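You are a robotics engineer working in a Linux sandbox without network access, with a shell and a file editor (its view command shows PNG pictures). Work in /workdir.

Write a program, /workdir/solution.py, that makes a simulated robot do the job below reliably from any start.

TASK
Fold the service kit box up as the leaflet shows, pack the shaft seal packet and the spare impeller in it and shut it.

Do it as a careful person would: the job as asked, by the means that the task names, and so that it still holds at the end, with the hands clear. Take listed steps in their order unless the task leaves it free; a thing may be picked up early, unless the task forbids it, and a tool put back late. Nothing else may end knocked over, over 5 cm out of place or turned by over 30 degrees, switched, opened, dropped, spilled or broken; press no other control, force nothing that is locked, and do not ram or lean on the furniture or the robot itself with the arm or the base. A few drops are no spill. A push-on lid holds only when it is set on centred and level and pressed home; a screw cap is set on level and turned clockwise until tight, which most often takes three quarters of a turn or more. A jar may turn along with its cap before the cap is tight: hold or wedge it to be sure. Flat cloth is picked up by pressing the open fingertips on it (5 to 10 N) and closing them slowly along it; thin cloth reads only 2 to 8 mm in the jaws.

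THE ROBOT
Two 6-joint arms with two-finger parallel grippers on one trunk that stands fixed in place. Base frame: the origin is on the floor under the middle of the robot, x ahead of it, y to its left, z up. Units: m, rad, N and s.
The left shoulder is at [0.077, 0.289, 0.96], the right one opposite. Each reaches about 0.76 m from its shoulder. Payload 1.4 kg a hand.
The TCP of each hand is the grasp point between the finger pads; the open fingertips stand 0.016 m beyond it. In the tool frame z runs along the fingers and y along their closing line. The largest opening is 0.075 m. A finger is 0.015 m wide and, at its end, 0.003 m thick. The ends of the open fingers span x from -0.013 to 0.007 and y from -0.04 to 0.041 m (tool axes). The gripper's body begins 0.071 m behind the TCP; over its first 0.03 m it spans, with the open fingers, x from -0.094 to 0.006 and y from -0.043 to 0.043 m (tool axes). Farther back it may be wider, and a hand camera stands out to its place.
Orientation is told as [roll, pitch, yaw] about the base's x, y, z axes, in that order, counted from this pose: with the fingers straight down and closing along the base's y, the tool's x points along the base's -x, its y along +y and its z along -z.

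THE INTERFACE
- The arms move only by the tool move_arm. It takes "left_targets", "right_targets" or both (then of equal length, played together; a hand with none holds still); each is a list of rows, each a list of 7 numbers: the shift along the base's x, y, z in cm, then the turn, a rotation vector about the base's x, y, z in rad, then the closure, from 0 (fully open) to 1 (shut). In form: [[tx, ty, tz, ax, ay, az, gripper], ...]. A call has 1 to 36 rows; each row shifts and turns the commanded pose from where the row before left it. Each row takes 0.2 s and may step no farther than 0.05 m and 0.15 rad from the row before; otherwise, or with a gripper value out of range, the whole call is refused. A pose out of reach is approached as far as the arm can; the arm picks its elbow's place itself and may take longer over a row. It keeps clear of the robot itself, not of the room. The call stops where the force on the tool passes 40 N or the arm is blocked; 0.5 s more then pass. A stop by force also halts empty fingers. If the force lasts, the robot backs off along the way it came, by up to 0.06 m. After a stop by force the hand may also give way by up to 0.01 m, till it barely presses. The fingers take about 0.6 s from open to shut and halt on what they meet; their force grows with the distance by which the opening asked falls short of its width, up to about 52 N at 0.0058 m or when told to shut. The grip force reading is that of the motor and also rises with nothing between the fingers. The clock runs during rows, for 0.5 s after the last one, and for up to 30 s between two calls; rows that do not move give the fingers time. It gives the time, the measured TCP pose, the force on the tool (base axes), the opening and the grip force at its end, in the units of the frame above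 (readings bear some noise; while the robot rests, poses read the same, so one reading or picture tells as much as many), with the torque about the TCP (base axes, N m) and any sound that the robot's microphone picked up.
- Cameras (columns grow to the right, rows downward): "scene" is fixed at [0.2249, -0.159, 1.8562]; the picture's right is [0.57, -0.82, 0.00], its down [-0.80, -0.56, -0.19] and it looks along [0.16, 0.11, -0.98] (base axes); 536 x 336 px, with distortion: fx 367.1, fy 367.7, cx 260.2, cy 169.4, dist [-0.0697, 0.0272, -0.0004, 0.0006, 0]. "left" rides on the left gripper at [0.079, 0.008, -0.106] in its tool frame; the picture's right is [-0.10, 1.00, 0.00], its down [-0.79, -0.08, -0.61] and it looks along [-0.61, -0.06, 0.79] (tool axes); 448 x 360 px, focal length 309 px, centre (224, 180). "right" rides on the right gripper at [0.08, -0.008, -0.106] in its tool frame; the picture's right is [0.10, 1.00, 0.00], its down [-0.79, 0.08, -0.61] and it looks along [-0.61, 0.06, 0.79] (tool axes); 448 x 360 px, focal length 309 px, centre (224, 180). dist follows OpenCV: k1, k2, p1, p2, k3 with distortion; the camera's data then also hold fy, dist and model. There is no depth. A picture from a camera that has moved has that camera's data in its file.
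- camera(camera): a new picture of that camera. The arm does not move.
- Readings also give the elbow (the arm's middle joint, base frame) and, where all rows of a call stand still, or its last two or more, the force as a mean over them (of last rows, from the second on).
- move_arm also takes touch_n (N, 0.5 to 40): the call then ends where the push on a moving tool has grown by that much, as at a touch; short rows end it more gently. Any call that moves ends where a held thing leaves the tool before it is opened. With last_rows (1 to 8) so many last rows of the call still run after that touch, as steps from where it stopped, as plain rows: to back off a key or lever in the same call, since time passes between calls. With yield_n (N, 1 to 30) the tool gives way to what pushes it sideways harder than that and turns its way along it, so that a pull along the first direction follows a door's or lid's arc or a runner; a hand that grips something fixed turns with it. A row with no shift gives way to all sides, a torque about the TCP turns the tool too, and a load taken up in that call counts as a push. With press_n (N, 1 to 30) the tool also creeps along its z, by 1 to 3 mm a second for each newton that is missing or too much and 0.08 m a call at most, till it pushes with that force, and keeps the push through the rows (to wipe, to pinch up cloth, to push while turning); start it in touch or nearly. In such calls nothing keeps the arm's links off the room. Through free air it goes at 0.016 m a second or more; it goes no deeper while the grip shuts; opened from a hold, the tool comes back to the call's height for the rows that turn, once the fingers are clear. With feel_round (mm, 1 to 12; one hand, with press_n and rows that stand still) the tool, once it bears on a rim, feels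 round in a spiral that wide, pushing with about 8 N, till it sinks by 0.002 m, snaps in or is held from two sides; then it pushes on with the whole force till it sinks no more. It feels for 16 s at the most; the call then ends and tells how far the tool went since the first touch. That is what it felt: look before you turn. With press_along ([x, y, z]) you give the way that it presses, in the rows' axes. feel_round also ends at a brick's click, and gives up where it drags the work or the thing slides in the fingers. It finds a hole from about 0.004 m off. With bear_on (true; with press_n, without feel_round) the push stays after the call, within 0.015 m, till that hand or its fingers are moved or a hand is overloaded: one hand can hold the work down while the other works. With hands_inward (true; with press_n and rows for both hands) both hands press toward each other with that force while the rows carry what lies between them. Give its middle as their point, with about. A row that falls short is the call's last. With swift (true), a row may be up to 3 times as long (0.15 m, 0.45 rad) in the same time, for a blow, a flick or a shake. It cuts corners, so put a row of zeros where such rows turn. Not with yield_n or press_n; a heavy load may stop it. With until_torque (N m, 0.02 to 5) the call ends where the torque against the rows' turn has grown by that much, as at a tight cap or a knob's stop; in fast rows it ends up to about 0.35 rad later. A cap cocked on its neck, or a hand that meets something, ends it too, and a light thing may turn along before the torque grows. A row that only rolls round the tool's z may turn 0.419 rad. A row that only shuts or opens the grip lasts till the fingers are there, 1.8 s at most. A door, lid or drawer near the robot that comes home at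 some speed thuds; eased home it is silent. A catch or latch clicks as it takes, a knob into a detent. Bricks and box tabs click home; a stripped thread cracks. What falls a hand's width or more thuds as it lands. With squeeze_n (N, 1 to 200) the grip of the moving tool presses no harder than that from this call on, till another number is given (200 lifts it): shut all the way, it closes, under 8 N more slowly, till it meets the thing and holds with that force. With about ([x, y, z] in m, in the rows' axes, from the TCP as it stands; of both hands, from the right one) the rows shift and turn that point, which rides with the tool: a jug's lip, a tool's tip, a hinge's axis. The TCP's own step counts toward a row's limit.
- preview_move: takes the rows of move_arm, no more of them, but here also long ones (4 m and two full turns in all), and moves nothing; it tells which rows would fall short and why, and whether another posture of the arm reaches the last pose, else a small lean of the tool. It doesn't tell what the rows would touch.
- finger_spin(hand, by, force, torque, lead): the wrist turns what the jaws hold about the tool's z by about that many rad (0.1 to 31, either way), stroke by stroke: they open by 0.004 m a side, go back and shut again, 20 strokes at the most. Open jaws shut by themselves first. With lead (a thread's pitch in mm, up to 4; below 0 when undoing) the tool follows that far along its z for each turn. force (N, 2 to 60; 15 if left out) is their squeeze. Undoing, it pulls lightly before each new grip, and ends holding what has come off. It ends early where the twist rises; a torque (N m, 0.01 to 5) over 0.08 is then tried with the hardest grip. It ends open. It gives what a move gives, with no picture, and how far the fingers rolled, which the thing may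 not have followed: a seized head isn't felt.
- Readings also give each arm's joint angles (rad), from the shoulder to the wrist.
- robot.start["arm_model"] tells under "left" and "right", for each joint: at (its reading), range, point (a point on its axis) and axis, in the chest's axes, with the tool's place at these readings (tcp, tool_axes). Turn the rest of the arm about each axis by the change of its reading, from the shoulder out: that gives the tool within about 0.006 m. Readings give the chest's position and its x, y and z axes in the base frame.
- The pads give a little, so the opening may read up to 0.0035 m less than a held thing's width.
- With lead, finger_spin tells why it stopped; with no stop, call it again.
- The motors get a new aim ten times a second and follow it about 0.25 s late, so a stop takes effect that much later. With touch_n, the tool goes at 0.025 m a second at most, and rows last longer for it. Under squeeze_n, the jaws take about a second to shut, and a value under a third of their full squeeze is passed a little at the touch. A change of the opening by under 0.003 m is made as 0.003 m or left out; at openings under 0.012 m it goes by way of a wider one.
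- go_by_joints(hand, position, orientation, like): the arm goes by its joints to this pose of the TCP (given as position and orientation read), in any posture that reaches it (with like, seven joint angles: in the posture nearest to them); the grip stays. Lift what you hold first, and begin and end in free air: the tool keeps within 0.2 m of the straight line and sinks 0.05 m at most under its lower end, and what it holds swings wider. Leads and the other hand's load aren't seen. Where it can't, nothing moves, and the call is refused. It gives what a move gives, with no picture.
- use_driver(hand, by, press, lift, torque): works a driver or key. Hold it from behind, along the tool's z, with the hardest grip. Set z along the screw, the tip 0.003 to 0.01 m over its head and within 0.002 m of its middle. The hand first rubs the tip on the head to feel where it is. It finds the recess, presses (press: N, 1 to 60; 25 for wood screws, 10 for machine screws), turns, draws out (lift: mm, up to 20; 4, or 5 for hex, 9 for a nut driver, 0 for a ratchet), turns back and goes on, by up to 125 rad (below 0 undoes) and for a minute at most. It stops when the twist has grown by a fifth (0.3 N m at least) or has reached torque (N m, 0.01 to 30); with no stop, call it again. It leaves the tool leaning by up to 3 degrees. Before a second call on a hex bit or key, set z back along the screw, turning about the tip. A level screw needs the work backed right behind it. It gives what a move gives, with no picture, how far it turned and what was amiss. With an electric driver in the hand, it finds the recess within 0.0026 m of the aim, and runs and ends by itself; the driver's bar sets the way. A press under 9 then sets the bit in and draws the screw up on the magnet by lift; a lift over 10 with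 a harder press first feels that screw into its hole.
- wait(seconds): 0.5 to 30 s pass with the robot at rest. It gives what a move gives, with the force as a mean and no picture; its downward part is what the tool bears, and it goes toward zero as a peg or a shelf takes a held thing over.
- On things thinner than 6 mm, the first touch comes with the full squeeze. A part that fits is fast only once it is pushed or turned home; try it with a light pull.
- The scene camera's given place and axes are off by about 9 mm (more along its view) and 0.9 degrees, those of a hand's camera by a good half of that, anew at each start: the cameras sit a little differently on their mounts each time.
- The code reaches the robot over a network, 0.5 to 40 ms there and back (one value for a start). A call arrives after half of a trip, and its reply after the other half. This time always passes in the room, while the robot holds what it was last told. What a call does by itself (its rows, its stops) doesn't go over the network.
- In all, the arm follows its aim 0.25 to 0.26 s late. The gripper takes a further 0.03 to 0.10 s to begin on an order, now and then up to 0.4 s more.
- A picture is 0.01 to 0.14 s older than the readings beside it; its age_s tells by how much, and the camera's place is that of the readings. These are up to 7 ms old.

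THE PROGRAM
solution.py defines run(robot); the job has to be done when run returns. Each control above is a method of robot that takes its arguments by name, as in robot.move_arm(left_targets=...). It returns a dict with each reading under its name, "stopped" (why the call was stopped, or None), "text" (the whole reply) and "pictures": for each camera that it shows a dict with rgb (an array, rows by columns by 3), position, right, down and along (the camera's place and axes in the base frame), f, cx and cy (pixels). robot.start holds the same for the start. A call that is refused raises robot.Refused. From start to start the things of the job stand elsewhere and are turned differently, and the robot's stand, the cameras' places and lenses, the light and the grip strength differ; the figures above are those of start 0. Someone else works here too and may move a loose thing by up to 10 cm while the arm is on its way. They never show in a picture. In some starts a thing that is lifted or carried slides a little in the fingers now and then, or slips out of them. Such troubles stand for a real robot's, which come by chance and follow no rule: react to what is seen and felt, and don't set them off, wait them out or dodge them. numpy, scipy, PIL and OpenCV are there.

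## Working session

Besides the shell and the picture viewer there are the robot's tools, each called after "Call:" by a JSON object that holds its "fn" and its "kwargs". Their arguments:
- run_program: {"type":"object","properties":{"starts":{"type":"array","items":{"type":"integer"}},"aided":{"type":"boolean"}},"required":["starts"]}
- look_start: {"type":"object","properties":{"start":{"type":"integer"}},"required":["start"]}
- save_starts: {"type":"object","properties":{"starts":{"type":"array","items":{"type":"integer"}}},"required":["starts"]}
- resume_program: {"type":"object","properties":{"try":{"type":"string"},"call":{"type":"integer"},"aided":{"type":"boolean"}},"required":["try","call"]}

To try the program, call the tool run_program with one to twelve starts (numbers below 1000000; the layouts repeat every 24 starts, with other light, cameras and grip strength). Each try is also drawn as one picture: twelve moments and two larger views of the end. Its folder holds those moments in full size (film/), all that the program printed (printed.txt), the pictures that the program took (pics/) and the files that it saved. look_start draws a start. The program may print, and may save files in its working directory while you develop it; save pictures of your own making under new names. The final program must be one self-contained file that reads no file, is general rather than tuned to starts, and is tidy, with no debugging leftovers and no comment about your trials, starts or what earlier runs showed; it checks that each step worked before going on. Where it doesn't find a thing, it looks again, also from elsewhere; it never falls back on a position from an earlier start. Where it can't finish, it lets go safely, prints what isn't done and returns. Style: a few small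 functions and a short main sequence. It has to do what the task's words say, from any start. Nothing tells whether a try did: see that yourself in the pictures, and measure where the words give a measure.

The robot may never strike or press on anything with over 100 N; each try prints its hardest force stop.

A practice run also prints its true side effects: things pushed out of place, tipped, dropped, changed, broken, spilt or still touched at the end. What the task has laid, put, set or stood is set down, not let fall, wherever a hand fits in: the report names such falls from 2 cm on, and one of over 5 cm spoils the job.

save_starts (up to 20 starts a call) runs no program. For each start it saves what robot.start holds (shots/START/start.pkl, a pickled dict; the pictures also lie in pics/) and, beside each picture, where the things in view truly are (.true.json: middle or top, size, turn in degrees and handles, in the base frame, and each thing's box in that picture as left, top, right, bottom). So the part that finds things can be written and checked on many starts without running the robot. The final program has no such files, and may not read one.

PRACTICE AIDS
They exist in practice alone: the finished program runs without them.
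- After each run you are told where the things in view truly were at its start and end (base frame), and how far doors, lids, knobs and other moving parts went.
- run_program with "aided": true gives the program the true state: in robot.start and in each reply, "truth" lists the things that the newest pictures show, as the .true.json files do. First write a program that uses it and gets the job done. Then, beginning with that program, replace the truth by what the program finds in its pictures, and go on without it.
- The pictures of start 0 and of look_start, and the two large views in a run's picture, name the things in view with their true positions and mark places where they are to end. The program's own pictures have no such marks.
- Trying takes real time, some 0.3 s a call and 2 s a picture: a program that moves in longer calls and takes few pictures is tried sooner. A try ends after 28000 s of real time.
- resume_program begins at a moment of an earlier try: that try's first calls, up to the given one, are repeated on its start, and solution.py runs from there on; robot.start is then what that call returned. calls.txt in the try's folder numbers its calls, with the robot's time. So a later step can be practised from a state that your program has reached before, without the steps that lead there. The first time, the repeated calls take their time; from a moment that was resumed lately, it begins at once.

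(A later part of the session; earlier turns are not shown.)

Call:
{"fn": "run_program", "kwargs": {"starts": [1300,1301,1302,1303,1304,1305,1306,1307,1308,1309,1310,1311], "aided": true}}

```text
start 1300: the program ran to its end; ended at 1199 s after 604 calls; force stops 0; side effects: none; picture: runs/131_start1300/film.png
truly, at the start (base frame, m): service kit box middle [0.439, 0.086, 0.741], turned 70.0 degrees; shaft seal packet middle [0.528, -0.173, 0.749], turned 122.0 degrees; service kit box inside top [0.437, 0.086, 0.743], turned 70.0 degrees; spare impeller middle [0.729, -0.173, 0.748], turned -75.0 degrees; service kit box back wall middle [0.342, 0.121, 0.741], turned to -0.0 degrees (shut 90.0, open 0.0); service kit box left back ear middle [0.304, 0.014, 0.741], turned to 0.0 degrees (shut 90.0, open 0.0); service kit box lid middle [0.25, 0.154, 0.741], turned to -0.0 degrees (shut 90.0, open 0.0); service kit box left lid wing middle [0.212, 0.059, 0.741], turned to 0.0 degrees (shut 90.0, open 0.0); service kit box left side middle [0.4, -0.021, 0.741], turned to -0.0 degrees (shut 90.0, open 0.0); service kit box right back ear middle [0.381, 0.227, 0.741], turned to 0.0 degrees (shut 90.0, open 0.0); service kit box right lid wing middle [0.281, 0.252, 0.741], turned to 0.0 degrees (shut 90.0, open 0.0); service kit box lid flap middle [0.162, 0.186, 0.741], turned to -0.0 degrees (shut 90.0, open 0.0); service kit box right side middle [0.477, 0.192, 0.741], turned to -0.0 degrees (shut 90.0, open 0.0); service kit box front wall middle [0.536, 0.05, 0.741], turned to -0.0 degrees (shut 90.0, open 0.0); service kit box left front ear middle [0.497, -0.056, 0.741], turned to -0.0 degrees (shut 90.0, open 0.0); service kit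 box wall top middle [0.564, 0.04, 0.741], turned to -0.0 degrees (shut 90.0, open 0.0)
truly, at the end (base frame, m): service kit box middle [0.41, 0.034, 0.741], turned 11.0 degrees; shaft seal packet middle [0.438, 0.043, 0.752], turned -171.0 degrees; service kit box inside top [0.41, 0.035, 0.743], turned 11.0 degrees; spare impeller middle [0.371, 0.028, 0.751], turned -75.0 degrees; service kit box wall top middle [0.424, -0.039, 0.795], turned to 86.4 degrees (shut 90.0, open 0.0); service kit box front wall middle [0.425, -0.042, 0.768], turned to 89.5 degrees (shut 90.0, open 0.0); service kit box inner wall middle [0.423, -0.035, 0.769], turned to 92.8 degrees (shut 90.0, open 0.0); service kit box lid flap middle [0.423, -0.031, 0.774], turned to 87.8 degrees (shut 90.0, open 0.0); service kit box left back ear middle [0.341, 0.095, 0.768], turned to 89.5 degrees (shut 90.0, open 0.0); service kit box left side middle [0.326, 0.018, 0.768], turned to 90.4 degrees (shut 90.0, open 0.0); service kit box back wall middle [0.396, 0.11, 0.768], turned to 87.6 degrees (shut 90.0, open 0.0); service kit box right front ear middle [0.48, -0.028, 0.768], turned to 89.6 degrees (shut 90.0, open 0.0); service kit box right back ear middle [0.453, 0.116, 0.768], turned to 89.5 degrees (shut 90.0, open 0.0); service kit box lid middle [0.409, 0.041, 0.795], turned to 91.9 degrees (shut 90.0, open 0.0); leaflet middle [0.651, 0.378, 0.873], turned -28.0 degrees
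truly, parts that move: service kit box back wall turns from 90 (shut) to 0 (open) degrees: -0 at the start, -1.2 to 90.5 on the way, 87.6 at the end; service kit box left back ear turns from 90 (shut) to 0 (open) degrees: 0 at the start, -62.7 to 147.4 on the way, 89.5 at the end; service kit box lid turns from 90 (shut) to 0 (open) degrees: -0 at the start, -0.5 to 92.5 on the way, 91.9 at the end; service kit box left lid wing turns from 90 (shut) to 0 (open) degrees: 0 at the start, 0 to 162.1 on the way, 93.1 at the end; service kit box left side turns from 90 (shut) to 0 (open) degrees: -0 at the start, -0 to 156.2 on the way, 90.4 at the end; service kit box right back ear turns from 90 (shut) to 0 (open) degrees: 0 at the start, -71.4 to 147.8 on the way, 89.5 at the end; service kit box right lid wing turns from 90 (shut) to 0 (open) degrees: 0 at the start, 0 to 168 on the way, 96.4 at the end; service kit box lid flap turns from 90 (shut) to 0 (open) degrees: -0 at the start, -0 to 135.3 on the way, 87.8 at the end

start 1301: the program ran to its end; ended at 1144 s after 573 calls; force stops 0; side effects: none; picture: runs/131_start1301/film.png
truly, at the start (base frame, m): service kit box middle [0.399, 0.084, 0.741], turned 22.0 degrees; shaft seal packet middle [0.713, 0.063, 0.749], turned -166.0 degrees; service kit box inside top [0.398, 0.086, 0.743], turned 22.0 degrees; spare impeller middle [0.543, -0.14, 0.748], turned 6.0 degrees; service kit box left back ear middle [0.256, 0.137, 0.741], turned to 0.0 degrees (shut 90.0, open 0.0); service kit box back wall middle [0.36, 0.18, 0.741], turned to -0.0 degrees (shut 90.0, open 0.0); service kit box left lid wing middle [0.227, 0.235, 0.741], turned to 0.0 degrees (shut 90.0, open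 0.0); service kit box lid middle [0.323, 0.271, 0.741], turned to 0.0 degrees (shut 90.0, open 0.0); service kit box left side middle [0.294, 0.042, 0.741], turned to -0.0 degrees (shut 90.0, open 0.0); service kit box right back ear middle [0.465, 0.222, 0.741], turned to 0.0 degrees (shut 90.0, open 0.0); service kit box right lid wing middle [0.417, 0.312, 0.741], turned to 0.0 degrees (shut 90.0, open 0.0); service kit box lid flap middle [0.288, 0.357, 0.741], turned to 0.0 degrees (shut 90.0, open 0.0); service kit box right side middle [0.504, 0.127, 0.741], turned to -0.0 degrees (shut 90.0, open 0.0); service kit box left front ear middle [0.333, -0.053, 0.741], turned to -0.0 degrees (shut 90.0, open 0.0); service kit box front wall middle [0.438, -0.011, 0.741], turned to -0.0 degrees (shut 90.0, open 0.0); service kit box wall top middle [0.449, -0.039, 0.741], turned to -0.0 degrees (shut 90.0, open 0.0)
truly, at the end (base frame, m): service kit box middle [0.41, 0.038, 0.741], turned 11.0 degrees; shaft seal packet middle [0.439, 0.046, 0.752], turned -170.0 degrees; service kit box inside top [0.41, 0.039, 0.743], turned 11.0 degrees; spare impeller middle [0.367, 0.032, 0.751], turned -9.0 degrees; leaflet middle [0.541, 0.438, 0.873], turned -33.0 degrees; service kit box wall top middle [0.424, -0.035, 0.795], turned to 88.3 degrees (shut 90.0, open 0.0); service kit box front wall middle [0.425, -0.038, 0.768], turned to 89.5 degrees (shut 90.0, open 0.0); service kit box inner wall middle [0.423, -0.031, 0.769], turned to 90.9 degrees (shut 90.0, open 0.0); service kit box lid flap middle [0.422, -0.026, 0.774], turned to 88.0 degrees (shut 90.0, open 0.0); service kit box left back ear middle [0.34, 0.099, 0.768], turned to 89.5 degrees (shut 90.0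, open 0.0); service kit box back wall middle [0.396, 0.114, 0.768], turned to 87.6 degrees (shut 90.0, open 0.0); service kit box left side middle [0.325, 0.022, 0.768], turned to 89.8 degrees (shut 90.0, open 0.0); service kit box left lid wing middle [0.331, 0.026, 0.775], turned to 94.7 degrees (shut 90.0, open 0.0); service kit box right front ear middle [0.48, -0.024, 0.768], turned to 89.6 degrees (shut 90.0, open 0.0); service kit box right back ear middle [0.453, 0.121, 0.768], turned to 89.5 degrees (shut 90.0, open 0.0); service kit box lid middle [0.409, 0.045, 0.795], turned to 91.7 degrees (shut 90.0, open 0.0)
truly, parts that move: service kit box left back ear turns from 90 (shut) to 0 (open) degrees: 0 at the start, -52 to 147.6 on the way, 89.5 at the end; service kit box back wall turns from 90 (shut) to 0 (open) degrees: -0 at the start, -2.7 to 90.5 on the way, 87.6 at the end; service kit box left lid wing turns from 90 (shut) to 0 (open) degrees: 0 at the start, 0 to 164.8 on the way, 94.7 at the end; service kit box lid turns from 90 (shut) to 0 (open) degrees: 0 at the start, -0.5 to 92.2 on the way, 91.7 at the end; service kit box left side turns from 90 (shut) to 0 (open) degrees: -0 at the start, -0 to 152.9 on the way, 89.8 at the end; service kit box right back ear turns from 90 (shut) to 0 (open) degrees: 0 at the start, -71.6 to 145.3 on the way, 89.5 at the end; service kit box right lid wing turns from 90 (shut) to 0 (open) degrees: 0 at the start, 0 to 172 on the way, 99.5 at the end; service kit box lid flap turns from 90 (shut) to 0 (open) degrees: 0 at the start, 0 to 137.3 on the way, 88 at the end

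start 1302: the program ran to its end; ended at 1473 s after 772 calls; force stops 0; side effects: none; picture: runs/131_start1302/film.png
truly, at the start (base frame, m): service kit box middle [0.407, 0.17, 0.741], turned 81.0 degrees; shaft seal packet middle [0.667, 0.104, 0.749], turned -34.0 degrees; service kit box inside top [0.405, 0.17, 0.743], turned 81.0 degrees; spare impeller middle [0.67, -0.059, 0.748], turned 103.0 degrees; service kit box right side middle [0.424, 0.281, 0.741], turned to -0.0 degrees (shut 90.0, open 0.0); service kit box right back ear middle [0.323, 0.297, 0.741], turned to 0.0 degrees (shut 90.0, open 0.0); service kit box back wall middle [0.305, 0.185, 0.741], turned to -0.0 degrees (shut 90.0, open 0.0); service kit box right front ear middle [0.525, 0.266, 0.741], turned to -0.0 degrees (shut 90.0, open 0.0); service kit box right lid wing middle [0.22, 0.302, 0.741], turned to 0.0 degrees (shut 90.0, open 0.0); service kit box front wall middle [0.509, 0.154, 0.741], turned to -0.0 degrees (shut 90.0, open 0.0); service kit box lid middle [0.208, 0.2, 0.741], turned to -0.0 degrees (shut 90.0, open 0.0); service kit box wall top middle [0.538, 0.149, 0.741], turned to -0.0 degrees (shut 90.0, open 0.0); service kit box left side middle [0.39, 0.058, 0.741], turned to -0.0 degrees (shut 90.0, open 0.0); service kit box left back ear middle [0.288, 0.074, 0.741], turned to 0.0 degrees (shut 90.0, open 0.0); service kit box inner wall middle [0.567, 0.145, 0.741], turned to -0.0 degrees (shut 90.0, open 0.0); service kit box left front ear middle [0.491, 0.042, 0.741], turned to -0.0 degrees (shut 90.0, open 0.0)
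truly, at the end (base frame, m): service kit box middle [0.427, 0.05, 0.741], turned 8.0 degrees; shaft seal packet middle [0.456, 0.055, 0.752], turned 11.0 degrees; service kit box inside top [0.427, 0.052, 0.743], turned 8.0 degrees; spare impeller middle [0.386, 0.045, 0.751], turned 86.0 degrees; service kit box wall top middle [0.437, -0.023, 0.795], turned to 87.1 degrees (shut 90.0, open 0.0); service kit box front wall middle [0.438, -0.026, 0.768], turned to 89.5 degrees (shut 90.0, open 0.0); service kit box left back ear middle [0.36, 0.115, 0.768], turned to 89.5 degrees (shut 90.0, open 0.0); service kit box inner wall middle [0.437, -0.019, 0.769], turned to 92.2 degrees (shut 90.0, open 0.0); service kit box lid flap middle [0.436, -0.014, 0.773], turned to 87.7 degrees (shut 90.0, open 0.0); service kit box back wall middle [0.416, 0.127, 0.768], turned to 87.6 degrees (shut 90.0, open 0.0); service kit box right front ear middle [0.494, -0.015, 0.768], turned to 89.6 degrees (shut 90.0, open 0.0); service kit box left side middle [0.341, 0.038, 0.768], turned to 90.1 degrees (shut 90.0, open 0.0); service kit box left lid wing middle [0.348, 0.043, 0.775], turned to 97.7 degrees (shut 90.0, open 0.0); service kit box right back ear middle [0.474, 0.131, 0.768], turned to 89.5 degrees (shut 90.0, open 0.0); service kit box lid middle [0.426, 0.057, 0.795], turned to 92.0 degrees (shut 90.0, open 0.0)
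truly, parts that move: service kit box right side turns from 90 (shut) to 0 (open) degrees: -0 at the start, -0 to 158.3 on the way, 89.5 at the end; service kit box right back ear turns from 90 (shut) to 0 (open) degrees: 0 at the start, -69.4 to 147.5 on the way, 89.5 at the end; service kit box back wall turns from 90 (shut) to 0 (open) degrees: -0 at the start, -1.2 to 90.5 on the way, 87.6 at the end; service kit box right front ear turns from 90 (shut) to 0 (open) degrees: -0 at the start, -67.9 to 147.6 on the way, 89.6 at the end; service kit box right lid wing turns from 90 (shut) to 0 (open) degrees: 0 at the start, 0 to 172 on the way, 99 at the end; service kit box front wall turns from 90 (shut) to 0 (open) degrees: -0 at the start, -0 to 90.5 on the way, 89.5 at the end; service kit box lid turns from 90 (shut) to 0 (open) degrees: -0 at the start, -0.5 to 92.2 on the way, 92 at the end; service kit box wall top turns from 90 (shut) to 0 (open) degrees: -0 at the start, -0 to 98.5 on the way, 87.1 at the end

start 1303: the program ran to its end; ended at 1195 s after 607 calls; force stops 0; side effects: none; picture: runs/131_start1303/film.png
truly, at the start (base frame, m): service kit box middle [0.505, 0.152, 0.741], turned 30.0 degrees; shaft seal packet middle [0.485, -0.172, 0.749], turned 76.0 degrees; service kit box inside top [0.504, 0.154, 0.743], turned 30.0 degrees; spare impeller middle [0.357, -0.129, 0.748], turned -65.0 degrees; service kit box left back ear middle [0.356, 0.185, 0.741], turned to 0.0 degrees (shut 90.0, open 0.0); service kit box left lid wing middle [0.314, 0.279, 0.741], turned to 0.0 degrees (shut 90.0, open 0.0); service kit box left side middle [0.406, 0.096, 0.741], turned to -0.0 degrees (shut 90.0, open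 0.0); service kit box back wall middle [0.453, 0.242, 0.741], turned to -0.0 degrees (shut 90.0, open 0.0); service kit box lid middle [0.405, 0.327, 0.741], turned to 0.0 degrees (shut 90.0, open 0.0); service kit box left front ear middle [0.457, 0.007, 0.741], turned to -0.0 degrees (shut 90.0, open 0.0); service kit box lid flap middle [0.358, 0.408, 0.741], turned to 0.0 degrees (shut 90.0, open 0.0); service kit box front wall middle [0.556, 0.063, 0.741], turned to -0.0 degrees (shut 90.0, open 0.0); service kit box right back ear middle [0.552, 0.297, 0.741], turned to 0.0 degrees (shut 90.0, open 0.0); service kit box right lid wing middle [0.492, 0.381, 0.741], turned to 0.0 degrees (shut 90.0, open 0.0); service kit box wall top middle [0.571, 0.037, 0.741], turned to -0.0 degrees (shut 90.0, open 0.0); service kit box right side middle [0.603, 0.208, 0.741], turned to -0.0 degrees (shut 90.0, open 0.0)
truly, at the end (base frame, m): service kit box middle [0.424, 0.054, 0.741], turned 8.0 degrees; shaft seal packet middle [0.456, 0.059, 0.752], turned 8.0 degrees; service kit box inside top [0.424, 0.055, 0.743], turned 8.0 degrees; spare impeller middle [0.383, 0.048, 0.751], turned -94.0 degrees; service kit box wall top middle [0.435, -0.019, 0.795], turned to 80.7 degrees (shut 90.0, open 0.0); service kit box front wall middle [0.435, -0.022, 0.768], turned to 89.5 degrees (shut 90.0, open 0.0); service kit box left back ear middle [0.356, 0.118, 0.768], turned to 89.5 degrees (shut 90.0, open 0.0); service kit box inner wall middle [0.434, -0.015, 0.769], turned to 98.4 degrees (shut 90.0, open 0.0); service kit box lid flap middle [0.433, -0.011, 0.773], turned to 87.7 degrees (shut 90.0, open 0.0); service kit box back wall middle [0.412, 0.13, 0.768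], turned to 87.6 degrees (shut 90.0, open 0.0); service kit box right front ear middle [0.491, -0.011, 0.768], turned to 89.6 degrees (shut 90.0, open 0.0); service kit box left side middle [0.338, 0.041, 0.768], turned to 90.1 degrees (shut 90.0, open 0.0); service kit box left lid wing middle [0.342, 0.045, 0.775], turned to 90.4 degrees (shut 90.0, open 0.0); service kit box right back ear middle [0.47, 0.135, 0.768], turned to 89.5 degrees (shut 90.0, open 0.0); service kit box lid middle [0.423, 0.061, 0.795], turned to 92.0 degrees (shut 90.0, open 0.0)
truly, parts that move: service kit box left back ear turns from 90 (shut) to 0 (open) degrees: 0 at the start, -67.9 to 147.5 on the way, 89.5 at the end; service kit box left lid wing turns from 90 (shut) to 0 (open) degrees: 0 at the start, 0 to 157.7 on the way, 90.4 at the end; service kit box left side turns from 90 (shut) to 0 (open) degrees: -0 at the start, -0 to 157.8 on the way, 90.1 at the end; service kit box back wall turns from 90 (shut) to 0 (open) degrees: -0 at the start, -3.1 to 90.5 on the way, 87.6 at the end; service kit box lid turns from 90 (shut) to 0 (open) degrees: 0 at the start, -0.7 to 92.2 on the way, 92 at the end; service kit box left front ear turns from 90 (shut) to 0 (open) degrees: -0 at the start, -67.9 to 148.1 on the way, 89.6 at the end; service kit box lid flap turns from 90 (shut) to 0 (open) degrees: 0 at the start, 0 to 131.4 on the way, 87.7 at the end; service kit box front wall turns from 90 (shut) to 0 (open) degrees: -0 at the start, -0 to 90.5 on the way, 89.5 at the end

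start 1304: the program ran to its end; ended at 1334 s after 692 calls; force stops 0; side effects: none; picture: runs/131_start1304/film.png
truly, at the start (base frame, m): service kit box middle [0.388, 0.226, 0.741], turned 28.0 degrees; shaft seal packet middle [0.597, 0.011, 0.749], turned 83.0 degrees; service kit box inside top [0.387, 0.227, 0.743], turned 28.0 degrees; spare impeller middle [0.521, -0.056, 0.748], turned 74.0 degrees; service kit box back wall middle [0.34, 0.317, 0.741], turned to -0.0 degrees (shut 90.0, open 0.0); service kit box left back ear middle [0.24, 0.263, 0.741], turned to 0.0 degrees (shut 90.0, open 0.0); service kit box left side middle [0.288, 0.172, 0.741], turned to -0.0 degrees (shut 90.0, open 0.0); service kit box lid middle [0.293, 0.403, 0.741], turned to 0.0 degrees (shut 90.0, open 0.0); service kit box right back ear middle [0.44, 0.369, 0.741], turned to 0.0 degrees (shut 90.0, open 0.0); service kit box left lid wing middle [0.202, 0.358, 0.741], turned to 0.0 degrees (shut 90.0, open 0.0); service kit box right side middle [0.488, 0.279, 0.741], turned to -0.0 degrees (shut 90.0, open 0.0); service kit box right lid wing middle [0.382, 0.454, 0.741], turned to 0.0 degrees (shut 90.0, open 0.0); service kit box front wall middle [0.437, 0.135, 0.741], turned to -0.0 degrees (shut 90.0, open 0.0); service kit box left front ear middle [0.337, 0.082, 0.741], turned to -0.0 degrees (shut 90.0, open 0.0); service kit box wall top middle [0.451, 0.108, 0.741], turned to -0.0 degrees (shut 90.0, open 0.0); service kit box lid flap middle [0.249, 0.486, 0.741], turned to 0.0 degrees (shut 90.0, open 0.0)
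truly, at the end (base frame, m): service kit box middle [0.424, 0.044, 0.741], turned 9.0 degrees; shaft seal packet middle [0.454, 0.049, 0.752], turned 10.0 degrees; service kit box inside top [0.424, 0.046, 0.743], turned 9.0 degrees; spare impeller middle [0.388, 0.038, 0.751], turned 42.0 degrees; service kit box wall top middle [0.435, -0.028, 0.795], turned to 88.8 degrees (shut 90.0, open 0.0); service kit box front wall middle [0.436, -0.032, 0.768], turned to 89.5 degrees (shut 90.0, open 0.0); service kit box inner wall middle [0.435, -0.024, 0.769], turned to 90.4 degrees (shut 90.0, open 0.0); service kit box lid flap middle [0.434, -0.02, 0.773], turned to 87.7 degrees (shut 90.0, open 0.0); service kit box left back ear middle [0.356, 0.108, 0.768], turned to 89.5 degrees (shut 90.0, open 0.0); leaflet middle [0.593, 0.562, 0.873], turned -32.0 degrees; service kit box right front ear middle [0.492, -0.019, 0.768], turned to 89.6 degrees (shut 90.0, open 0.0); service kit box left side middle [0.339, 0.031, 0.768], turned to 90.6 degrees (shut 90.0, open 0.0); service kit box right back ear middle [0.469, 0.126, 0.768], turned to 89.5 degrees (shut 90.0, open 0.0); service kit box lid middle [0.423, 0.051, 0.795], turned to 92.0 degrees (shut 90.0, open 0.0)
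truly, parts that move: service kit box back wall turns from 90 (shut) to 0 (open) degrees: -0 at the start, -6.7 to 90.5 on the way, 87.6 at the end; service kit box left back ear turns from 90 (shut) to 0 (open) degrees: 0 at the start, -43.6 to 147.8 on the way, 89.5 at the end; service kit box left side turns from 90 (shut) to 0 (open) degrees: -0 at the start, -0.1 to 150.6 on the way, 90.6 at the end; service kit box lid turns from 90 (shut) to 0 (open) degrees: 0 at the start, -0.5 to 92.2 on the way, 92 at the end; service kit box right back ear turns from 90 (shut) to 0 (open) degrees: 0 at the start, -46 to 147.8 on the way, 89.5 at the end; service kit box left lid wing turns from 90 (shut) to 0 (open) degrees: 0 at the start, 0 to 161.1 on the way, 92.6 at the end; service kit box right side turns from 90 (shut) to 0 (open) degrees: -0 at the start, -0 to 151.4 on the way, 89.5 at the end; service kit box right lid wing turns from 90 (shut) to 0 (open) degrees: 0 at the start, 0 to 160.4 on the way, 92.5 at the end

start 1305: the program ran to its end; ended at 1194 s after 605 calls; force stops 0; side effects: none; picture: runs/131_start1305/film.png
truly, at the start (base frame, m): service kit box middle [0.285, 0.142, 0.741], turned 40.0 degrees; shaft seal packet middle [0.557, -0.002, 0.749], turned -164.0 degrees; service kit box inside top [0.284, 0.143, 0.743], turned 40.0 degrees; spare impeller middle [0.445, -0.078, 0.748], turned -162.0 degrees; service kit box right side middle [0.372, 0.214, 0.741], turned to -0.0 degrees (shut 90.0, open 0.0); service kit box right front ear middle [0.438, 0.135, 0.741], turned to -0.0 degrees (shut 90.0, open 0.0); service kit box right back ear middle [0.307, 0.293, 0.741], turned to 0.0 degrees (shut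 90.0, open 0.0); service kit box front wall middle [0.351, 0.063, 0.741], turned to -0.0 degrees (shut 90.0, open 0.0); service kit box wall top middle [0.37, 0.04, 0.741], turned to -0.0 degrees (shut 90.0, open 0.0); service kit box back wall middle [0.219, 0.221, 0.741], turned to -0.0 degrees (shut 90.0, open 0.0); service kit box inner wall middle [0.389, 0.017, 0.741], turned to -0.0 degrees (shut 90.0, open 0.0); leaflet middle [0.555, 0.391, 0.873], turned -41.0 degrees; service kit box left side middle [0.198, 0.07, 0.741], turned to -0.0 degrees (shut 90.0, open 0.0); service kit box right lid wing middle [0.233, 0.365, 0.741], turned to 0.0 degrees (shut 90.0, open 0.0); service kit box left front ear middle [0.264, -0.009, 0.741], turned to -0.0 degrees (shut 90.0, open 0.0); service kit box lid middle [0.157, 0.297, 0.741], turned to 0.0 degrees (shut 90.0, open 0.0)
truly, at the end (base frame, m): service kit box middle [0.392, 0.004, 0.741], turned 9.0 degrees; shaft seal packet middle [0.422, 0.01, 0.752], turned -172.0 degrees; service kit box inside top [0.392, 0.006, 0.743], turned 9.0 degrees; spare impeller middle [0.353, -0.005, 0.751], turned -178.0 degrees; service kit box wall top middle [0.404, -0.068, 0.795], turned to 85.2 degrees (shut 90.0, open 0.0); leaflet middle [0.555, 0.391, 0.873], turned -41.0 degrees; service kit box front wall middle [0.405, -0.071, 0.768], turned to 89.5 degrees (shut 90.0, open 0.0); service kit box inner wall middle [0.403, -0.064, 0.769], turned to 94.0 degrees (shut 90.0, open 0.0); service kit box lid flap middle [0.403, -0.06, 0.774], turned to 87.8 degrees (shut 90.0, open 0.0); service kit box right front ear middle [0.461, -0.059, 0.768], turned to 89.6 degrees (shut 90.0, open 0.0); service kit box left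 side middle [0.307, -0.009, 0.768], turned to 90.0 degrees (shut 90.0, open 0.0); service kit box lid middle [0.391, 0.012, 0.795], turned to 91.9 degrees (shut 90.0, open 0.0); service kit box left back ear middle [0.324, 0.068, 0.768], turned to 89.5 degrees (shut 90.0, open 0.0); service kit box right back ear middle [0.437, 0.086, 0.768], turned to 89.5 degrees (shut 90.0, open 0.0); service kit box right lid wing middle [0.472, 0.021, 0.775], turned to 91.7 degrees (shut 90.0, open 0.0); service kit box right side middle [0.478, 0.018, 0.768], turned to 89.5 degrees (shut 90.0, open 0.0)
truly, parts that move: service kit box right side turns from 90 (shut) to 0 (open) degrees: -0 at the start, -0 to 159 on the way, 89.5 at the end; service kit box right front ear turns from 90 (shut) to 0 (open) degrees: -0 at the start, -71.9 to 147 on the way, 89.6 at the end; service kit box right back ear turns from 90 (shut) to 0 (open) degrees: 0 at the start, -71.9 to 146.9 on the way, 89.5 at the end; service kit box front wall turns from 90 (shut) to 0 (open) degrees: -0 at the start, -0.1 to 90.5 on the way, 89.5 at the end; service kit box wall top turns from 90 (shut) to 0 (open) degrees: -0 at the start, -0.1 to 98.5 on the way, 85.2 at the end; service kit box back wall turns from 90 (shut) to 0 (open) degrees: -0 at the start, -2.2 to 90.5 on the way, 87.6 at the end; service kit box inner wall turns from 90 (shut) to 0 (open) degrees: -0 at the start, -0.2 to 110.1 on the way, 94 at the end; service kit box left side turns from 90 (shut) to 0 (open) degrees: -0 at the start, -0 to 150.7 on the way, 90 at the end

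start 1306: the program ran to its end; ended at 1240 s after 605 calls; force stops 0; side effects: none; picture: runs/131_start1306/film.png
truly, at the start (base frame, m): service kit box middle [0.338, 0.235, 0.741], turned 23.0 degrees; shaft seal packet middle [0.645, 0.043, 0.749], turned 147.0 degrees; service kit box inside top [0.338, 0.237, 0.743], turned 23.0 degrees; spare impeller middle [0.451, -0.03, 0.748], turned 95.0 degrees; service kit box back wall middle [0.298, 0.33, 0.741], turned to -0.0 degrees (shut 90.0, open 0.0); service kit box left back ear middle [0.195, 0.286, 0.741], turned to 0.0 degrees (shut 90.0, open 0.0); service kit box left side middle [0.234, 0.191, 0.741], turned to -0.0 degrees (shut 90.0, open 0.0); service kit box lid middle [0.26, 0.421, 0.741], turned to 0.0 degrees (shut 90.0, open 0.0); service kit box right back ear middle [0.403, 0.373, 0.741], turned to 0.0 degrees (shut 90.0, open 0.0); service kit box right side middle [0.443, 0.279, 0.741], turned to -0.0 degrees (shut 90.0, open 0.0); service kit box front wall middle [0.379, 0.14, 0.741], turned to -0.0 degrees (shut 90.0, open 0.0); service kit box left lid wing middle [0.165, 0.384, 0.741], turned to 0.0 degrees (shut 90.0, open 0.0); service kit box left front ear middle [0.274, 0.097, 0.741], turned to -0.0 degrees (shut 90.0, open 0.0); service kit box wall top middle [0.39, 0.112, 0.741], turned to -0.0 degrees (shut 90.0, open 0.0); service kit box right lid wing middle [0.353, 0.463, 0.741], turned to 0.0 degrees (shut 90.0, open 0.0); service kit box right front ear middle [0.482, 0.184, 0.741], turned to -0.0 degrees (shut 90.0, open 0.0)
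truly, at the end (base frame, m): service kit box middle [0.422, 0.049, 0.741], turned 8.0 degrees; shaft seal packet middle [0.451, 0.052, 0.752], turned -173.0 degrees; service kit box inside top [0.421, 0.051, 0.743], turned 8.0 degrees; spare impeller middle [0.384, 0.043, 0.751], turned 64.0 degrees; leaflet middle [0.549, 0.477, 0.873], turned -54.0 degrees; service kit box wall top middle [0.431, -0.024, 0.795], turned to 88.5 degrees (shut 90.0, open 0.0); service kit box front wall middle [0.432, -0.027, 0.768], turned to 89.5 degrees (shut 90.0, open 0.0); service kit box lid flap middle [0.43, -0.016, 0.784], turned to 93.9 degrees (shut 90.0, open 0.0); service kit box inner wall middle [0.431, -0.02, 0.769], turned to 90.8 degrees (shut 90.0, open 0.0); service kit box left back ear middle [0.355, 0.114, 0.768], turned to 89.7 degrees (shut 90.0, open 0.0); service kit box back wall middle [0.412, 0.125, 0.768], turned to 90.2 degrees (shut 90.0, open 0.0); service kit box left lid wing middle [0.32, 0.038, 0.804], turned to -11.1 degrees (shut 90.0, open 0.0); service kit box right front ear middle [0.488, -0.016, 0.768], turned to 89.6 degrees (shut 90.0, open 0.0); service kit box left side middle [0.336, 0.038, 0.768], turned to 89.2 degrees (shut 90.0, open 0.0); service kit box right back ear middle [0.469, 0.13, 0.768], turned to 89.7 degrees (shut 90.0, open 0.0); service kit box lid middle [0.421, 0.054, 0.8], turned to 85.4 degrees (shut 90.0, open 0.0)
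truly, parts that move: service kit box back wall turns from 90 (shut) to 0 (open) degrees: -0 at the start, -1.4 to 90.5 on the way, 90.2 at the end; service kit box left back ear turns from 90 (shut) to 0 (open) degrees: 0 at the start, -41.1 to 147.7 on the way, 89.7 at the end; service kit box left side turns from 90 (shut) to 0 (open) degrees: -0 at the start, -0.1 to 150 on the way, 89.2 at the end; service kit box lid turns from 90 (shut) to 0 (open) degrees: 0 at the start, -0.6 to 89.6 on the way, 85.4 at the end; service kit box right back ear turns from 90 (shut) to 0 (open) degrees: 0 at the start, -71.3 to 147.3 on the way, 89.7 at the end; service kit box right side turns from 90 (shut) to 0 (open) degrees: -0 at the start, -0 to 158.8 on the way, 89.2 at the end; service kit box front wall turns from 90 (shut) to 0 (open) degrees: -0 at the start, -0 to 90.5 on the way, 89.5 at the end; service kit box left lid wing turns from 90 (shut) to 0 (open) degrees: 0 at the start, -18.8 to 107.6 on the way, -11.1 at the end

start 1307: the program ran to its end; ended at 1295 s after 635 calls; force stops 0; side effects: none; picture: runs/131_start1307/film.png
truly, at the start (base frame, m): service kit box middle [0.321, 0.095, 0.741], turned 35.0 degrees; shaft seal packet middle [0.615, -0.089, 0.749], turned -44.0 degrees; service kit box inside top [0.32, 0.096, 0.743], turned 35.0 degrees; spare impeller middle [0.589, -0.188, 0.748], turned -150.0 degrees; service kit box back wall middle [0.262, 0.179, 0.741], turned to -0.0 degrees (shut 90.0, open 0.0); service kit box right side middle [0.414, 0.16, 0.741], turned to -0.0 degrees (shut 90.0, open 0.0); service kit box front wall middle [0.381, 0.01, 0.741], turned to -0.0 degrees (shut 90.0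, open 0.0); service kit box left side middle [0.229, 0.029, 0.741], turned to -0.0 degrees (shut 90.0, open 0.0); service kit box right back ear middle [0.354, 0.244, 0.741], turned to 0.0 degrees (shut 90.0, open 0.0); service kit box left back ear middle [0.17, 0.113, 0.741], turned to 0.0 degrees (shut 90.0, open 0.0); service kit box wall top middle [0.398, -0.014, 0.741], turned to -0.0 degrees (shut 90.0, open 0.0); service kit box right front ear middle [0.472, 0.076, 0.741], turned to -0.0 degrees (shut 90.0, open 0.0); service kit box left front ear middle [0.288, -0.054, 0.741], turned to -0.0 degrees (shut 90.0, open 0.0); service kit box inner wall middle [0.415, -0.038, 0.741], turned to -0.0 degrees (shut 90.0, open 0.0); service kit box lid middle [0.205, 0.259, 0.741], turned to 0.0 degrees (shut 90.0, open 0.0); service kit box right lid wing middle [0.287, 0.321, 0.741], turned to 0.0 degrees (shut 90.0, open 0.0)
truly, at the end (base frame, m): service kit box middle [0.398, -0.014, 0.741], turned 20.0 degrees; shaft seal packet middle [0.427, -0.001, 0.752], turned 17.0 degrees; service kit box inside top [0.397, -0.012, 0.743], turned 20.0 degrees; spare impeller middle [0.362, -0.029, 0.751], turned -136.0 degrees; service kit box wall top middle [0.423, -0.083, 0.795], turned to 85.1 degrees (shut 90.0, open 0.0); service kit box front wall middle [0.425, -0.086, 0.768], turned to 89.5 degrees (shut 90.0, open 0.0); service kit box lid flap middle [0.421, -0.075, 0.775], turned to 88.2 degrees (shut 90.0, open 0.0); service kit box inner wall middle [0.422, -0.079, 0.769], turned to 94.1 degrees (shut 90.0, open 0.0); service kit box left side middle [0.317, -0.044, 0.768], turned to 89.5 degrees (shut 90.0, open 0.0); leaflet middle [0.592, 0.266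, 0.873], turned -40.0 degrees; service kit box lid middle [0.396, -0.007, 0.796], turned to 91.4 degrees (shut 90.0, open 0.0); service kit box back wall middle [0.371, 0.059, 0.768], turned to 87.6 degrees (shut 90.0, open 0.0); service kit box right back ear middle [0.426, 0.075, 0.768], turned to 89.5 degrees (shut 90.0, open 0.0); service kit box left back ear middle [0.319, 0.035, 0.768], turned to 89.5 degrees (shut 90.0, open 0.0); service kit box right lid wing middle [0.471, 0.017, 0.776], turned to 98.9 degrees (shut 90.0, open 0.0); service kit box right side middle [0.479, 0.016, 0.768], turned to 89.7 degrees (shut 90.0, open 0.0)
truly, parts that move: service kit box back wall turns from 90 (shut) to 0 (open) degrees: -0 at the start, -2.1 to 90.5 on the way, 87.6 at the end; service kit box right side turns from 90 (shut) to 0 (open) degrees: -0 at the start, -0 to 156.5 on the way, 89.7 at the end; service kit box front wall turns from 90 (shut) to 0 (open) degrees: -0 at the start, -0.1 to 90.5 on the way, 89.5 at the end; service kit box left side turns from 90 (shut) to 0 (open) degrees: -0 at the start, -0 to 151.7 on the way, 89.5 at the end; service kit box right back ear turns from 90 (shut) to 0 (open) degrees: 0 at the start, -62.9 to 147.2 on the way, 89.5 at the end; service kit box left back ear turns from 90 (shut) to 0 (open) degrees: 0 at the start, -47.6 to 146.6 on the way, 89.5 at the end; service kit box wall top turns from 90 (shut) to 0 (open) degrees: -0 at the start, -0.1 to 98.4 on the way, 85.1 at the end; service kit box right front ear turns from 90 (shut) to 0 (open) degrees: -0 at the start, -62.9 to 146.8 on the way, 89.6 at the end

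start 1308: the program ran to its end; ended at 1203 s after 608 calls; force stops 0; side effects: none; picture: runs/131_start1308/film.png
truly, at the start (base frame, m): service kit box middle [0.395, 0.1, 0.741], turned 51.0 degrees; shaft seal packet middle [0.613, -0.101, 0.749], turned 170.0 degrees; service kit box inside top [0.393, 0.101, 0.743], turned 51.0 degrees; spare impeller middle [0.574, -0.241, 0.748], turned 100.0 degrees; service kit box left back ear middle [0.244, 0.077, 0.741], turned to 0.0 degrees (shut 90.0, open 0.0); service kit box back wall middle [0.315, 0.165, 0.741], turned to -0.0 degrees (shut 90.0, open 0.0); service kit box left side middle [0.323, 0.012, 0.741], turned to -0.0 degrees (shut 90.0, open 0.0); service kit box left lid wing middle [0.172, 0.15, 0.741], turned to 0.0 degrees (shut 90.0, open 0.0); service kit box lid middle [0.239, 0.227, 0.741], turned to 0.0 degrees (shut 90.0, open 0.0); service kit box left front ear middle [0.403, -0.052, 0.741], turned to -0.0 degrees (shut 90.0, open 0.0); service kit box right back ear middle [0.387, 0.252, 0.741], turned to 0.0 degrees (shut 90.0, open 0.0); service kit box lid flap middle [0.166, 0.286, 0.741], turned to 0.0 degrees (shut 90.0, open 0.0); service kit box front wall middle [0.475, 0.035, 0.741], turned to -0.0 degrees (shut 90.0, open 0.0); service kit box right lid wing middle [0.301, 0.308, 0.741], turned to 0.0 degrees (shut 90.0, open 0.0); service kit box right side middle [0.466, 0.188, 0.741], turned to -0.0 degrees (shut 90.0, open 0.0); service kit box wall top middle [0.498, 0.016, 0.741], turned to -0.0 degrees (shut 90.0, open 0.0)
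truly, at the end (base frame, m): service kit box middle [0.424, 0.048, 0.741], turned 8.0 degrees; shaft seal packet middle [0.453, 0.051, 0.752], turned -174.0 degrees; service kit box inside top [0.424, 0.05, 0.743], turned 8.0 degrees; spare impeller middle [0.383, 0.042, 0.751], turned 100.0 degrees; service kit box wall top middle [0.434, -0.025, 0.795], turned to 86.7 degrees (shut 90.0, open 0.0); service kit box left back ear middle [0.357, 0.113, 0.768], turned to 89.5 degrees (shut 90.0, open 0.0); service kit box front wall middle [0.434, -0.028, 0.768], turned to 89.5 degrees (shut 90.0, open 0.0); service kit box inner wall middle [0.433, -0.021, 0.769], turned to 92.5 degrees (shut 90.0, open 0.0); service kit box lid flap middle [0.433, -0.016, 0.773], turned to 87.6 degrees (shut 90.0, open 0.0); leaflet middle [0.631, 0.402, 0.873], turned -39.0 degrees; service kit box right back ear middle [0.471, 0.129, 0.768], turned to 89.5 degrees (shut 90.0, open 0.0); service kit box right front ear middle [0.491, -0.017, 0.768], turned to 89.6 degrees (shut 90.0, open 0.0); service kit box left side middle [0.338, 0.037, 0.768], turned to 90.3 degrees (shut 90.0, open 0.0); service kit box left lid wing middle [0.343, 0.041, 0.775], turned to 92.4 degrees (shut 90.0, open 0.0); service kit box lid middle [0.423, 0.055, 0.795], turned to 92.1 degrees (shut 90.0, open 0.0)
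truly, parts that move: service kit box left back ear turns from 90 (shut) to 0 (open) degrees: 0 at the start, -58.4 to 147.4 on the way, 89.5 at the end; service kit box back wall turns from 90 (shut) to 0 (open) degrees: -0 at the start, -1.8 to 90.5 on the way, 87.6 at the end; service kit box left side turns from 90 (shut) to 0 (open) degrees: -0 at the start, -0 to 154.8 on the way, 90.3 at the end; service kit box left lid wing turns from 90 (shut) to 0 (open) degrees: 0 at the start, 0 to 160.4 on the way, 92.4 at the end; service kit box lid turns from 90 (shut) to 0 (open) degrees: 0 at the start, -0.5 to 92.2 on the way, 92.1 at the end; service kit box left front ear turns from 90 (shut) to 0 (open) degrees: -0 at the start, -58.5 to 148.6 on the way, 89.6 at the end; service kit box right back ear turns from 90 (shut) to 0 (open) degrees: 0 at the start, -45.7 to 147.8 on the way, 89.5 at the end; service kit box lid flap turns from 90 (shut) to 0 (open) degrees: 0 at the start, 0 to 135.3 on the way, 87.6 at the end

start 1309: the program ran to its end; ended at 1121 s after 560 calls; force stops 0; side effects: none; picture: runs/131_start1309/film.png
truly, at the start (base frame, m): service kit box middle [0.437, 0.047, 0.741], turned 68.0 degrees; shaft seal packet middle [0.704, -0.027, 0.749], turned 18.0 degrees; service kit box inside top [0.435, 0.048, 0.743], turned 68.0 degrees; spare impeller middle [0.544, -0.149, 0.748], turned -125.0 degrees; service kit box back wall middle [0.341, 0.087, 0.741], turned to -0.0 degrees (shut 90.0, open 0.0); service kit box lid middle [0.251, 0.124, 0.741], turned to 0.0 degrees (shut 90.0, open 0.0); service kit box left back ear middle [0.299, -0.018, 0.741], turned to 0.0 degrees (shut 90.0, open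 0.0); service kit box right back ear middle [0.385, 0.191, 0.741], turned to 0.0 degrees (shut 90.0, open 0.0); service kit box left lid wing middle [0.209, 0.031, 0.741], turned to 0.0 degrees (shut 90.0, open 0.0); service kit box right lid wing middle [0.287, 0.22, 0.741], turned to 0.0 degrees (shut 90.0, open 0.0); service kit box left side middle [0.394, -0.057, 0.741], turned to -0.0 degrees (shut 90.0, open 0.0); service kit box lid flap middle [0.164, 0.159, 0.741], turned to 0.0 degrees (shut 90.0, open 0.0); service kit box right side middle [0.48, 0.152, 0.741], turned to -0.0 degrees (shut 90.0, open 0.0); service kit box left front ear middle [0.489, -0.096, 0.741], turned to -0.0 degrees (shut 90.0, open 0.0); service kit box front wall middle [0.532, 0.008, 0.741], turned to -0.0 degrees (shut 90.0, open 0.0); service kit box right front ear middle [0.575, 0.113, 0.741], turned to -0.0 degrees (shut 90.0, open 0.0)
truly, at the end (base frame, m): service kit box middle [0.384, 0.016, 0.741], turned 12.0 degrees; shaft seal packet middle [0.409, 0.024, 0.752], turned 10.0 degrees; service kit box inside top [0.384, 0.017, 0.743], turned 12.0 degrees; spare impeller middle [0.341, 0.01, 0.751], turned -136.0 degrees; leaflet middle [0.483, 0.451, 0.873], turned -26.0 degrees; service kit box wall top middle [0.399, -0.056, 0.795], turned to 87.2 degrees (shut 90.0, open 0.0); service kit box front wall middle [0.4, -0.06, 0.768], turned to 89.5 degrees (shut 90.0, open 0.0); service kit box inner wall middle [0.398, -0.053, 0.769], turned to 92.0 degrees (shut 90.0, open 0.0); service kit box lid flap middle [0.397, -0.048, 0.774], turned to 87.8 degrees (shut 90.0, open 0.0); service kit box right front ear middle [0.455, -0.045, 0.768], turned to 89.6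 degrees (shut 90.0, open 0.0); service kit box left side middle [0.299, -0.002, 0.768], turned to 90.0 degrees (shut 90.0, open 0.0); service kit box lid middle [0.383, 0.023, 0.795], turned to 91.9 degrees (shut 90.0, open 0.0); service kit box left back ear middle [0.313, 0.076, 0.768], turned to 89.5 degrees (shut 90.0, open 0.0); service kit box right back ear middle [0.426, 0.099, 0.768], turned to 89.5 degrees (shut 90.0, open 0.0); service kit box right lid wing middle [0.462, 0.035, 0.775], turned to 96.4 degrees (shut 90.0, open 0.0); service kit box right side middle [0.469, 0.033, 0.768], turned to 89.6 degrees (shut 90.0, open 0.0)
truly, parts that move: service kit box back wall turns from 90 (shut) to 0 (open) degrees: -0 at the start, -1.1 to 90.5 on the way, 87.6 at the end; service kit box lid turns from 90 (shut) to 0 (open) degrees: 0 at the start, -0.6 to 92.2 on the way, 91.9 at the end; service kit box left back ear turns from 90 (shut) to 0 (open) degrees: 0 at the start, -65.7 to 148.6 on the way, 89.5 at the end; service kit box right back ear turns from 90 (shut) to 0 (open) degrees: 0 at the start, -52.8 to 147.5 on the way, 89.5 at the end; service kit box left lid wing turns from 90 (shut) to 0 (open) degrees: 0 at the start, 0 to 160.7 on the way, 92.6 at the end; service kit box right lid wing turns from 90 (shut) to 0 (open) degrees: 0 at the start, 0 to 169.3 on the way, 96.4 at the end; service kit box left side turns from 90 (shut) to 0 (open) degrees: -0 at the start, -0.1 to 157.1 on the way, 90 at the end; service kit box lid flap turns from 90 (shut) to 0 (open) degrees: 0 at the start, 0 to 131 on the way, 87.8 at the end

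start 1310: the program ran to its end; ended at 1195 s after 607 calls; force stops 0; side effects: none; picture: runs/131_start1310/film.png
truly, at the start (base frame, m): service kit box middle [0.329, 0.16, 0.741], turned 53.0 degrees; shaft seal packet middle [0.714, 0.013, 0.749], turned -110.0 degrees; service kit box inside top [0.328, 0.161, 0.743], turned 53.0 degrees; spare impeller middle [0.527, -0.103, 0.748], turned 18.0 degrees; service kit box right side middle [0.398, 0.25, 0.741], turned to -0.0 degrees (shut 90.0, open 0.0); service kit box back wall middle [0.247, 0.223, 0.741], turned to -0.0 degrees (shut 90.0, open 0.0); service kit box right back ear middle [0.316, 0.312, 0.741], turned to 0.0 degrees (shut 90.0, open 0.0); service kit box front wall middle [0.411, 0.097, 0.741], turned to -0.0 degrees (shut 90.0, open 0.0); service kit box right front ear middle [0.479, 0.187, 0.741], turned to -0.0 degrees (shut 90.0, open 0.0); service kit box left side middle [0.26, 0.07, 0.741], turned to -0.0 degrees (shut 90.0, open 0.0); service kit box wall top middle [0.435, 0.079, 0.741], turned to -0.0 degrees (shut 90.0, open 0.0); service kit box left back ear middle [0.179, 0.132, 0.741], turned to 0.0 degrees (shut 90.0, open 0.0); service kit box lid middle [0.169, 0.282, 0.741], turned to 0.0 degrees (shut 90.0, open 0.0); service kit box right lid wing middle [0.229, 0.365, 0.741], turned to 0.0 degrees (shut 90.0, open 0.0); service kit box inner wall middle [0.458, 0.061, 0.741], turned to -0.0 degrees (shut 90.0, open 0.0); service kit box left front ear middle [0.342, 0.008, 0.741], turned to -0.0 degrees (shut 90.0, open 0.0)
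truly, at the end (base frame, m): service kit box middle [0.417, 0.057, 0.741], turned 8.0 degrees; shaft seal packet middle [0.446, 0.063, 0.752], turned -171.0 degrees; service kit box inside top [0.417, 0.059, 0.743], turned 8.0 degrees; spare impeller middle [0.378, 0.052, 0.751], turned 3.0 degrees; service kit box wall top middle [0.428, -0.016, 0.795], turned to 87.2 degrees (shut 90.0, open 0.0); service kit box front wall middle [0.429, -0.019, 0.768], turned to 89.5 degrees (shut 90.0, open 0.0); service kit box left back ear middle [0.35, 0.121, 0.768], turned to 89.5 degrees (shut 90.0, open 0.0); service kit box inner wall middle [0.428, -0.012, 0.769], turned to 92.1 degrees (shut 90.0, open 0.0); service kit box lid flap middle [0.427, -0.007, 0.774], turned to 87.8 degrees (shut 90.0, open 0.0); service kit box back wall middle [0.406, 0.134, 0.768], turned to 87.6 degrees (shut 90.0, open 0.0); service kit box right front ear middle [0.485, -0.007, 0.768], turned to 89.6 degrees (shut 90.0, open 0.0); service kit box left side middle [0.332, 0.044, 0.768], turned to 90.0 degrees (shut 90.0, open 0.0); leaflet middle [0.621, 0.453, 0.873], turned -39.0 degrees; service kit box right back ear middle [0.463, 0.138, 0.768], turned to 89.5 degrees (shut 90.0, open 0.0); service kit box lid middle [0.416, 0.064, 0.795], turned to 91.9 degrees (shut 90.0, open 0.0)
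truly, parts that move: service kit box right side turns from 90 (shut) to 0 (open) degrees: -0 at the start, -0 to 151.5 on the way, 89.5 at the end; service kit box back wall turns from 90 (shut) to 0 (open) degrees: -0 at the start, -1.6 to 90.5 on the way, 87.6 at the end; service kit box right back ear turns from 90 (shut) to 0 (open) degrees: 0 at the start, -46.8 to 147.8 on the way, 89.5 at the end; service kit box front wall turns from 90 (shut) to 0 (open) degrees: -0 at the start, -0 to 90.5 on the way, 89.5 at the end; service kit box right front ear turns from 90 (shut) to 0 (open) degrees: -0 at the start, -46.9 to 147.7 on the way, 89.6 at the end; service kit box left side turns from 90 (shut) to 0 (open) degrees: -0 at the start, -0 to 154.9 on the way, 90 at the end; service kit box wall top turns from 90 (shut) to 0 (open) degrees: -0 at the start, -0 to 98.4 on the way, 87.2 at the end; service kit box left back ear turns from 90 (shut) to 0 (open) degrees: 0 at the start, -58.8 to 147.5 on the way, 89.5 at the end

start 1311: the program ran to its end; ended at 1237 s after 627 calls; force stops 0; side effects: none; picture: runs/131_start1311/film.png
truly, at the start (base frame, m): service kit box middle [0.514, 0.137, 0.741], turned 20.0 degrees; shaft seal packet middle [0.575, -0.131, 0.749], turned -72.0 degrees; service kit box inside top [0.514, 0.139, 0.743], turned 20.0 degrees; spare impeller middle [0.392, -0.103, 0.748], turned -92.0 degrees; service kit box left back ear middle [0.373, 0.195, 0.741], turned to 0.0 degrees (shut 90.0, open 0.0); service kit box left side middle [0.408, 0.099, 0.741], turned to -0.0 degrees (shut 90.0, open 0.0); service kit box left lid wing middle [0.348, 0.295, 0.741], turned to 0.0 degrees (shut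 90.0, open 0.0); service kit box back wall middle [0.479, 0.235, 0.741], turned to -0.0 degrees (shut 90.0, open 0.0); service kit box lid middle [0.445, 0.327, 0.741], turned to 0.0 degrees (shut 90.0, open 0.0); service kit box left front ear middle [0.443, 0.002, 0.741], turned to -0.0 degrees (shut 90.0, open 0.0); service kit box front wall middle [0.549, 0.04, 0.741], turned to -0.0 degrees (shut 90.0, open 0.0); service kit box lid flap middle [0.413, 0.414, 0.741], turned to 0.0 degrees (shut 90.0, open 0.0); service kit box right back ear middle [0.585, 0.272, 0.741], turned to 0.0 degrees (shut 90.0, open 0.0); service kit box wall top middle [0.56, 0.012, 0.741], turned to -0.0 degrees (shut 90.0, open 0.0); service kit box right side middle [0.62, 0.176, 0.741], turned to -0.0 degrees (shut 90.0, open 0.0); service kit box right lid wing middle [0.54, 0.365, 0.741], turned to 0.0 degrees (shut 90.0, open 0.0)
truly, at the end (base frame, m): service kit box middle [0.423, 0.05, 0.741], turned 8.0 degrees; shaft seal packet middle [0.455, 0.054, 0.752], turned -174.0 degrees; service kit box inside top [0.423, 0.052, 0.743], turned 8.0 degrees; spare impeller middle [0.38, 0.044, 0.751], turned -99.0 degrees; service kit box wall top middle [0.434, -0.022, 0.795], turned to 80.9 degrees (shut 90.0, open 0.0); service kit box front wall middle [0.434, -0.026, 0.768], turned to 89.5 degrees (shut 90.0, open 0.0); service kit box inner wall middle [0.433, -0.019, 0.769], turned to 98.2 degrees (shut 90.0, open 0.0); service kit box left back ear middle [0.357, 0.115, 0.768], turned to 89.5 degrees (shut 90.0, open 0.0); service kit box lid flap middle [0.432, -0.014, 0.774], turned to 87.8 degrees (shut 90.0, open 0.0); service kit box right front ear middle [0.49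, -0.014, 0.768], turned to 89.6 degrees (shut 90.0, open 0.0); service kit box left side middle [0.338, 0.039, 0.768], turned to 90.2 degrees (shut 90.0, open 0.0); service kit box left lid wing middle [0.342, 0.043, 0.775], turned to 90.9 degrees (shut 90.0, open 0.0); service kit box right back ear middle [0.47, 0.131, 0.768], turned to 89.5 degrees (shut 90.0, open 0.0); service kit box lid middle [0.422, 0.058, 0.795], turned to 91.9 degrees (shut 90.0, open 0.0)
truly, parts that move: service kit box left back ear turns from 90 (shut) to 0 (open) degrees: 0 at the start, -56.9 to 148.1 on the way, 89.5 at the end; service kit box left side turns from 90 (shut) to 0 (open) degrees: -0 at the start, -0.1 to 154.4 on the way, 90.2 at the end; service kit box left lid wing turns from 90 (shut) to 0 (open) degrees: 0 at the start, 0 to 158.1 on the way, 90.9 at the end; service kit box back wall turns from 90 (shut) to 0 (open) degrees: -0 at the start, -1.4 to 90.5 on the way, 87.6 at the end; service kit box lid turns from 90 (shut) to 0 (open) degrees: 0 at the start, -0.7 to 92.2 on the way, 91.9 at the end; service kit box left front ear turns from 90 (shut) to 0 (open) degrees: -0 at the start, -56.9 to 147.8 on the way, 89.6 at the end; service kit box front wall turns from 90 (shut) to 0 (open) degrees: -0 at the start, -0.1 to 90.5 on the way, 89.5 at the end; service kit box lid flap turns from 90 (shut) to 0 (open) degrees: 0 at the start, 0 to 136 on the way, 87.8 at the end
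```

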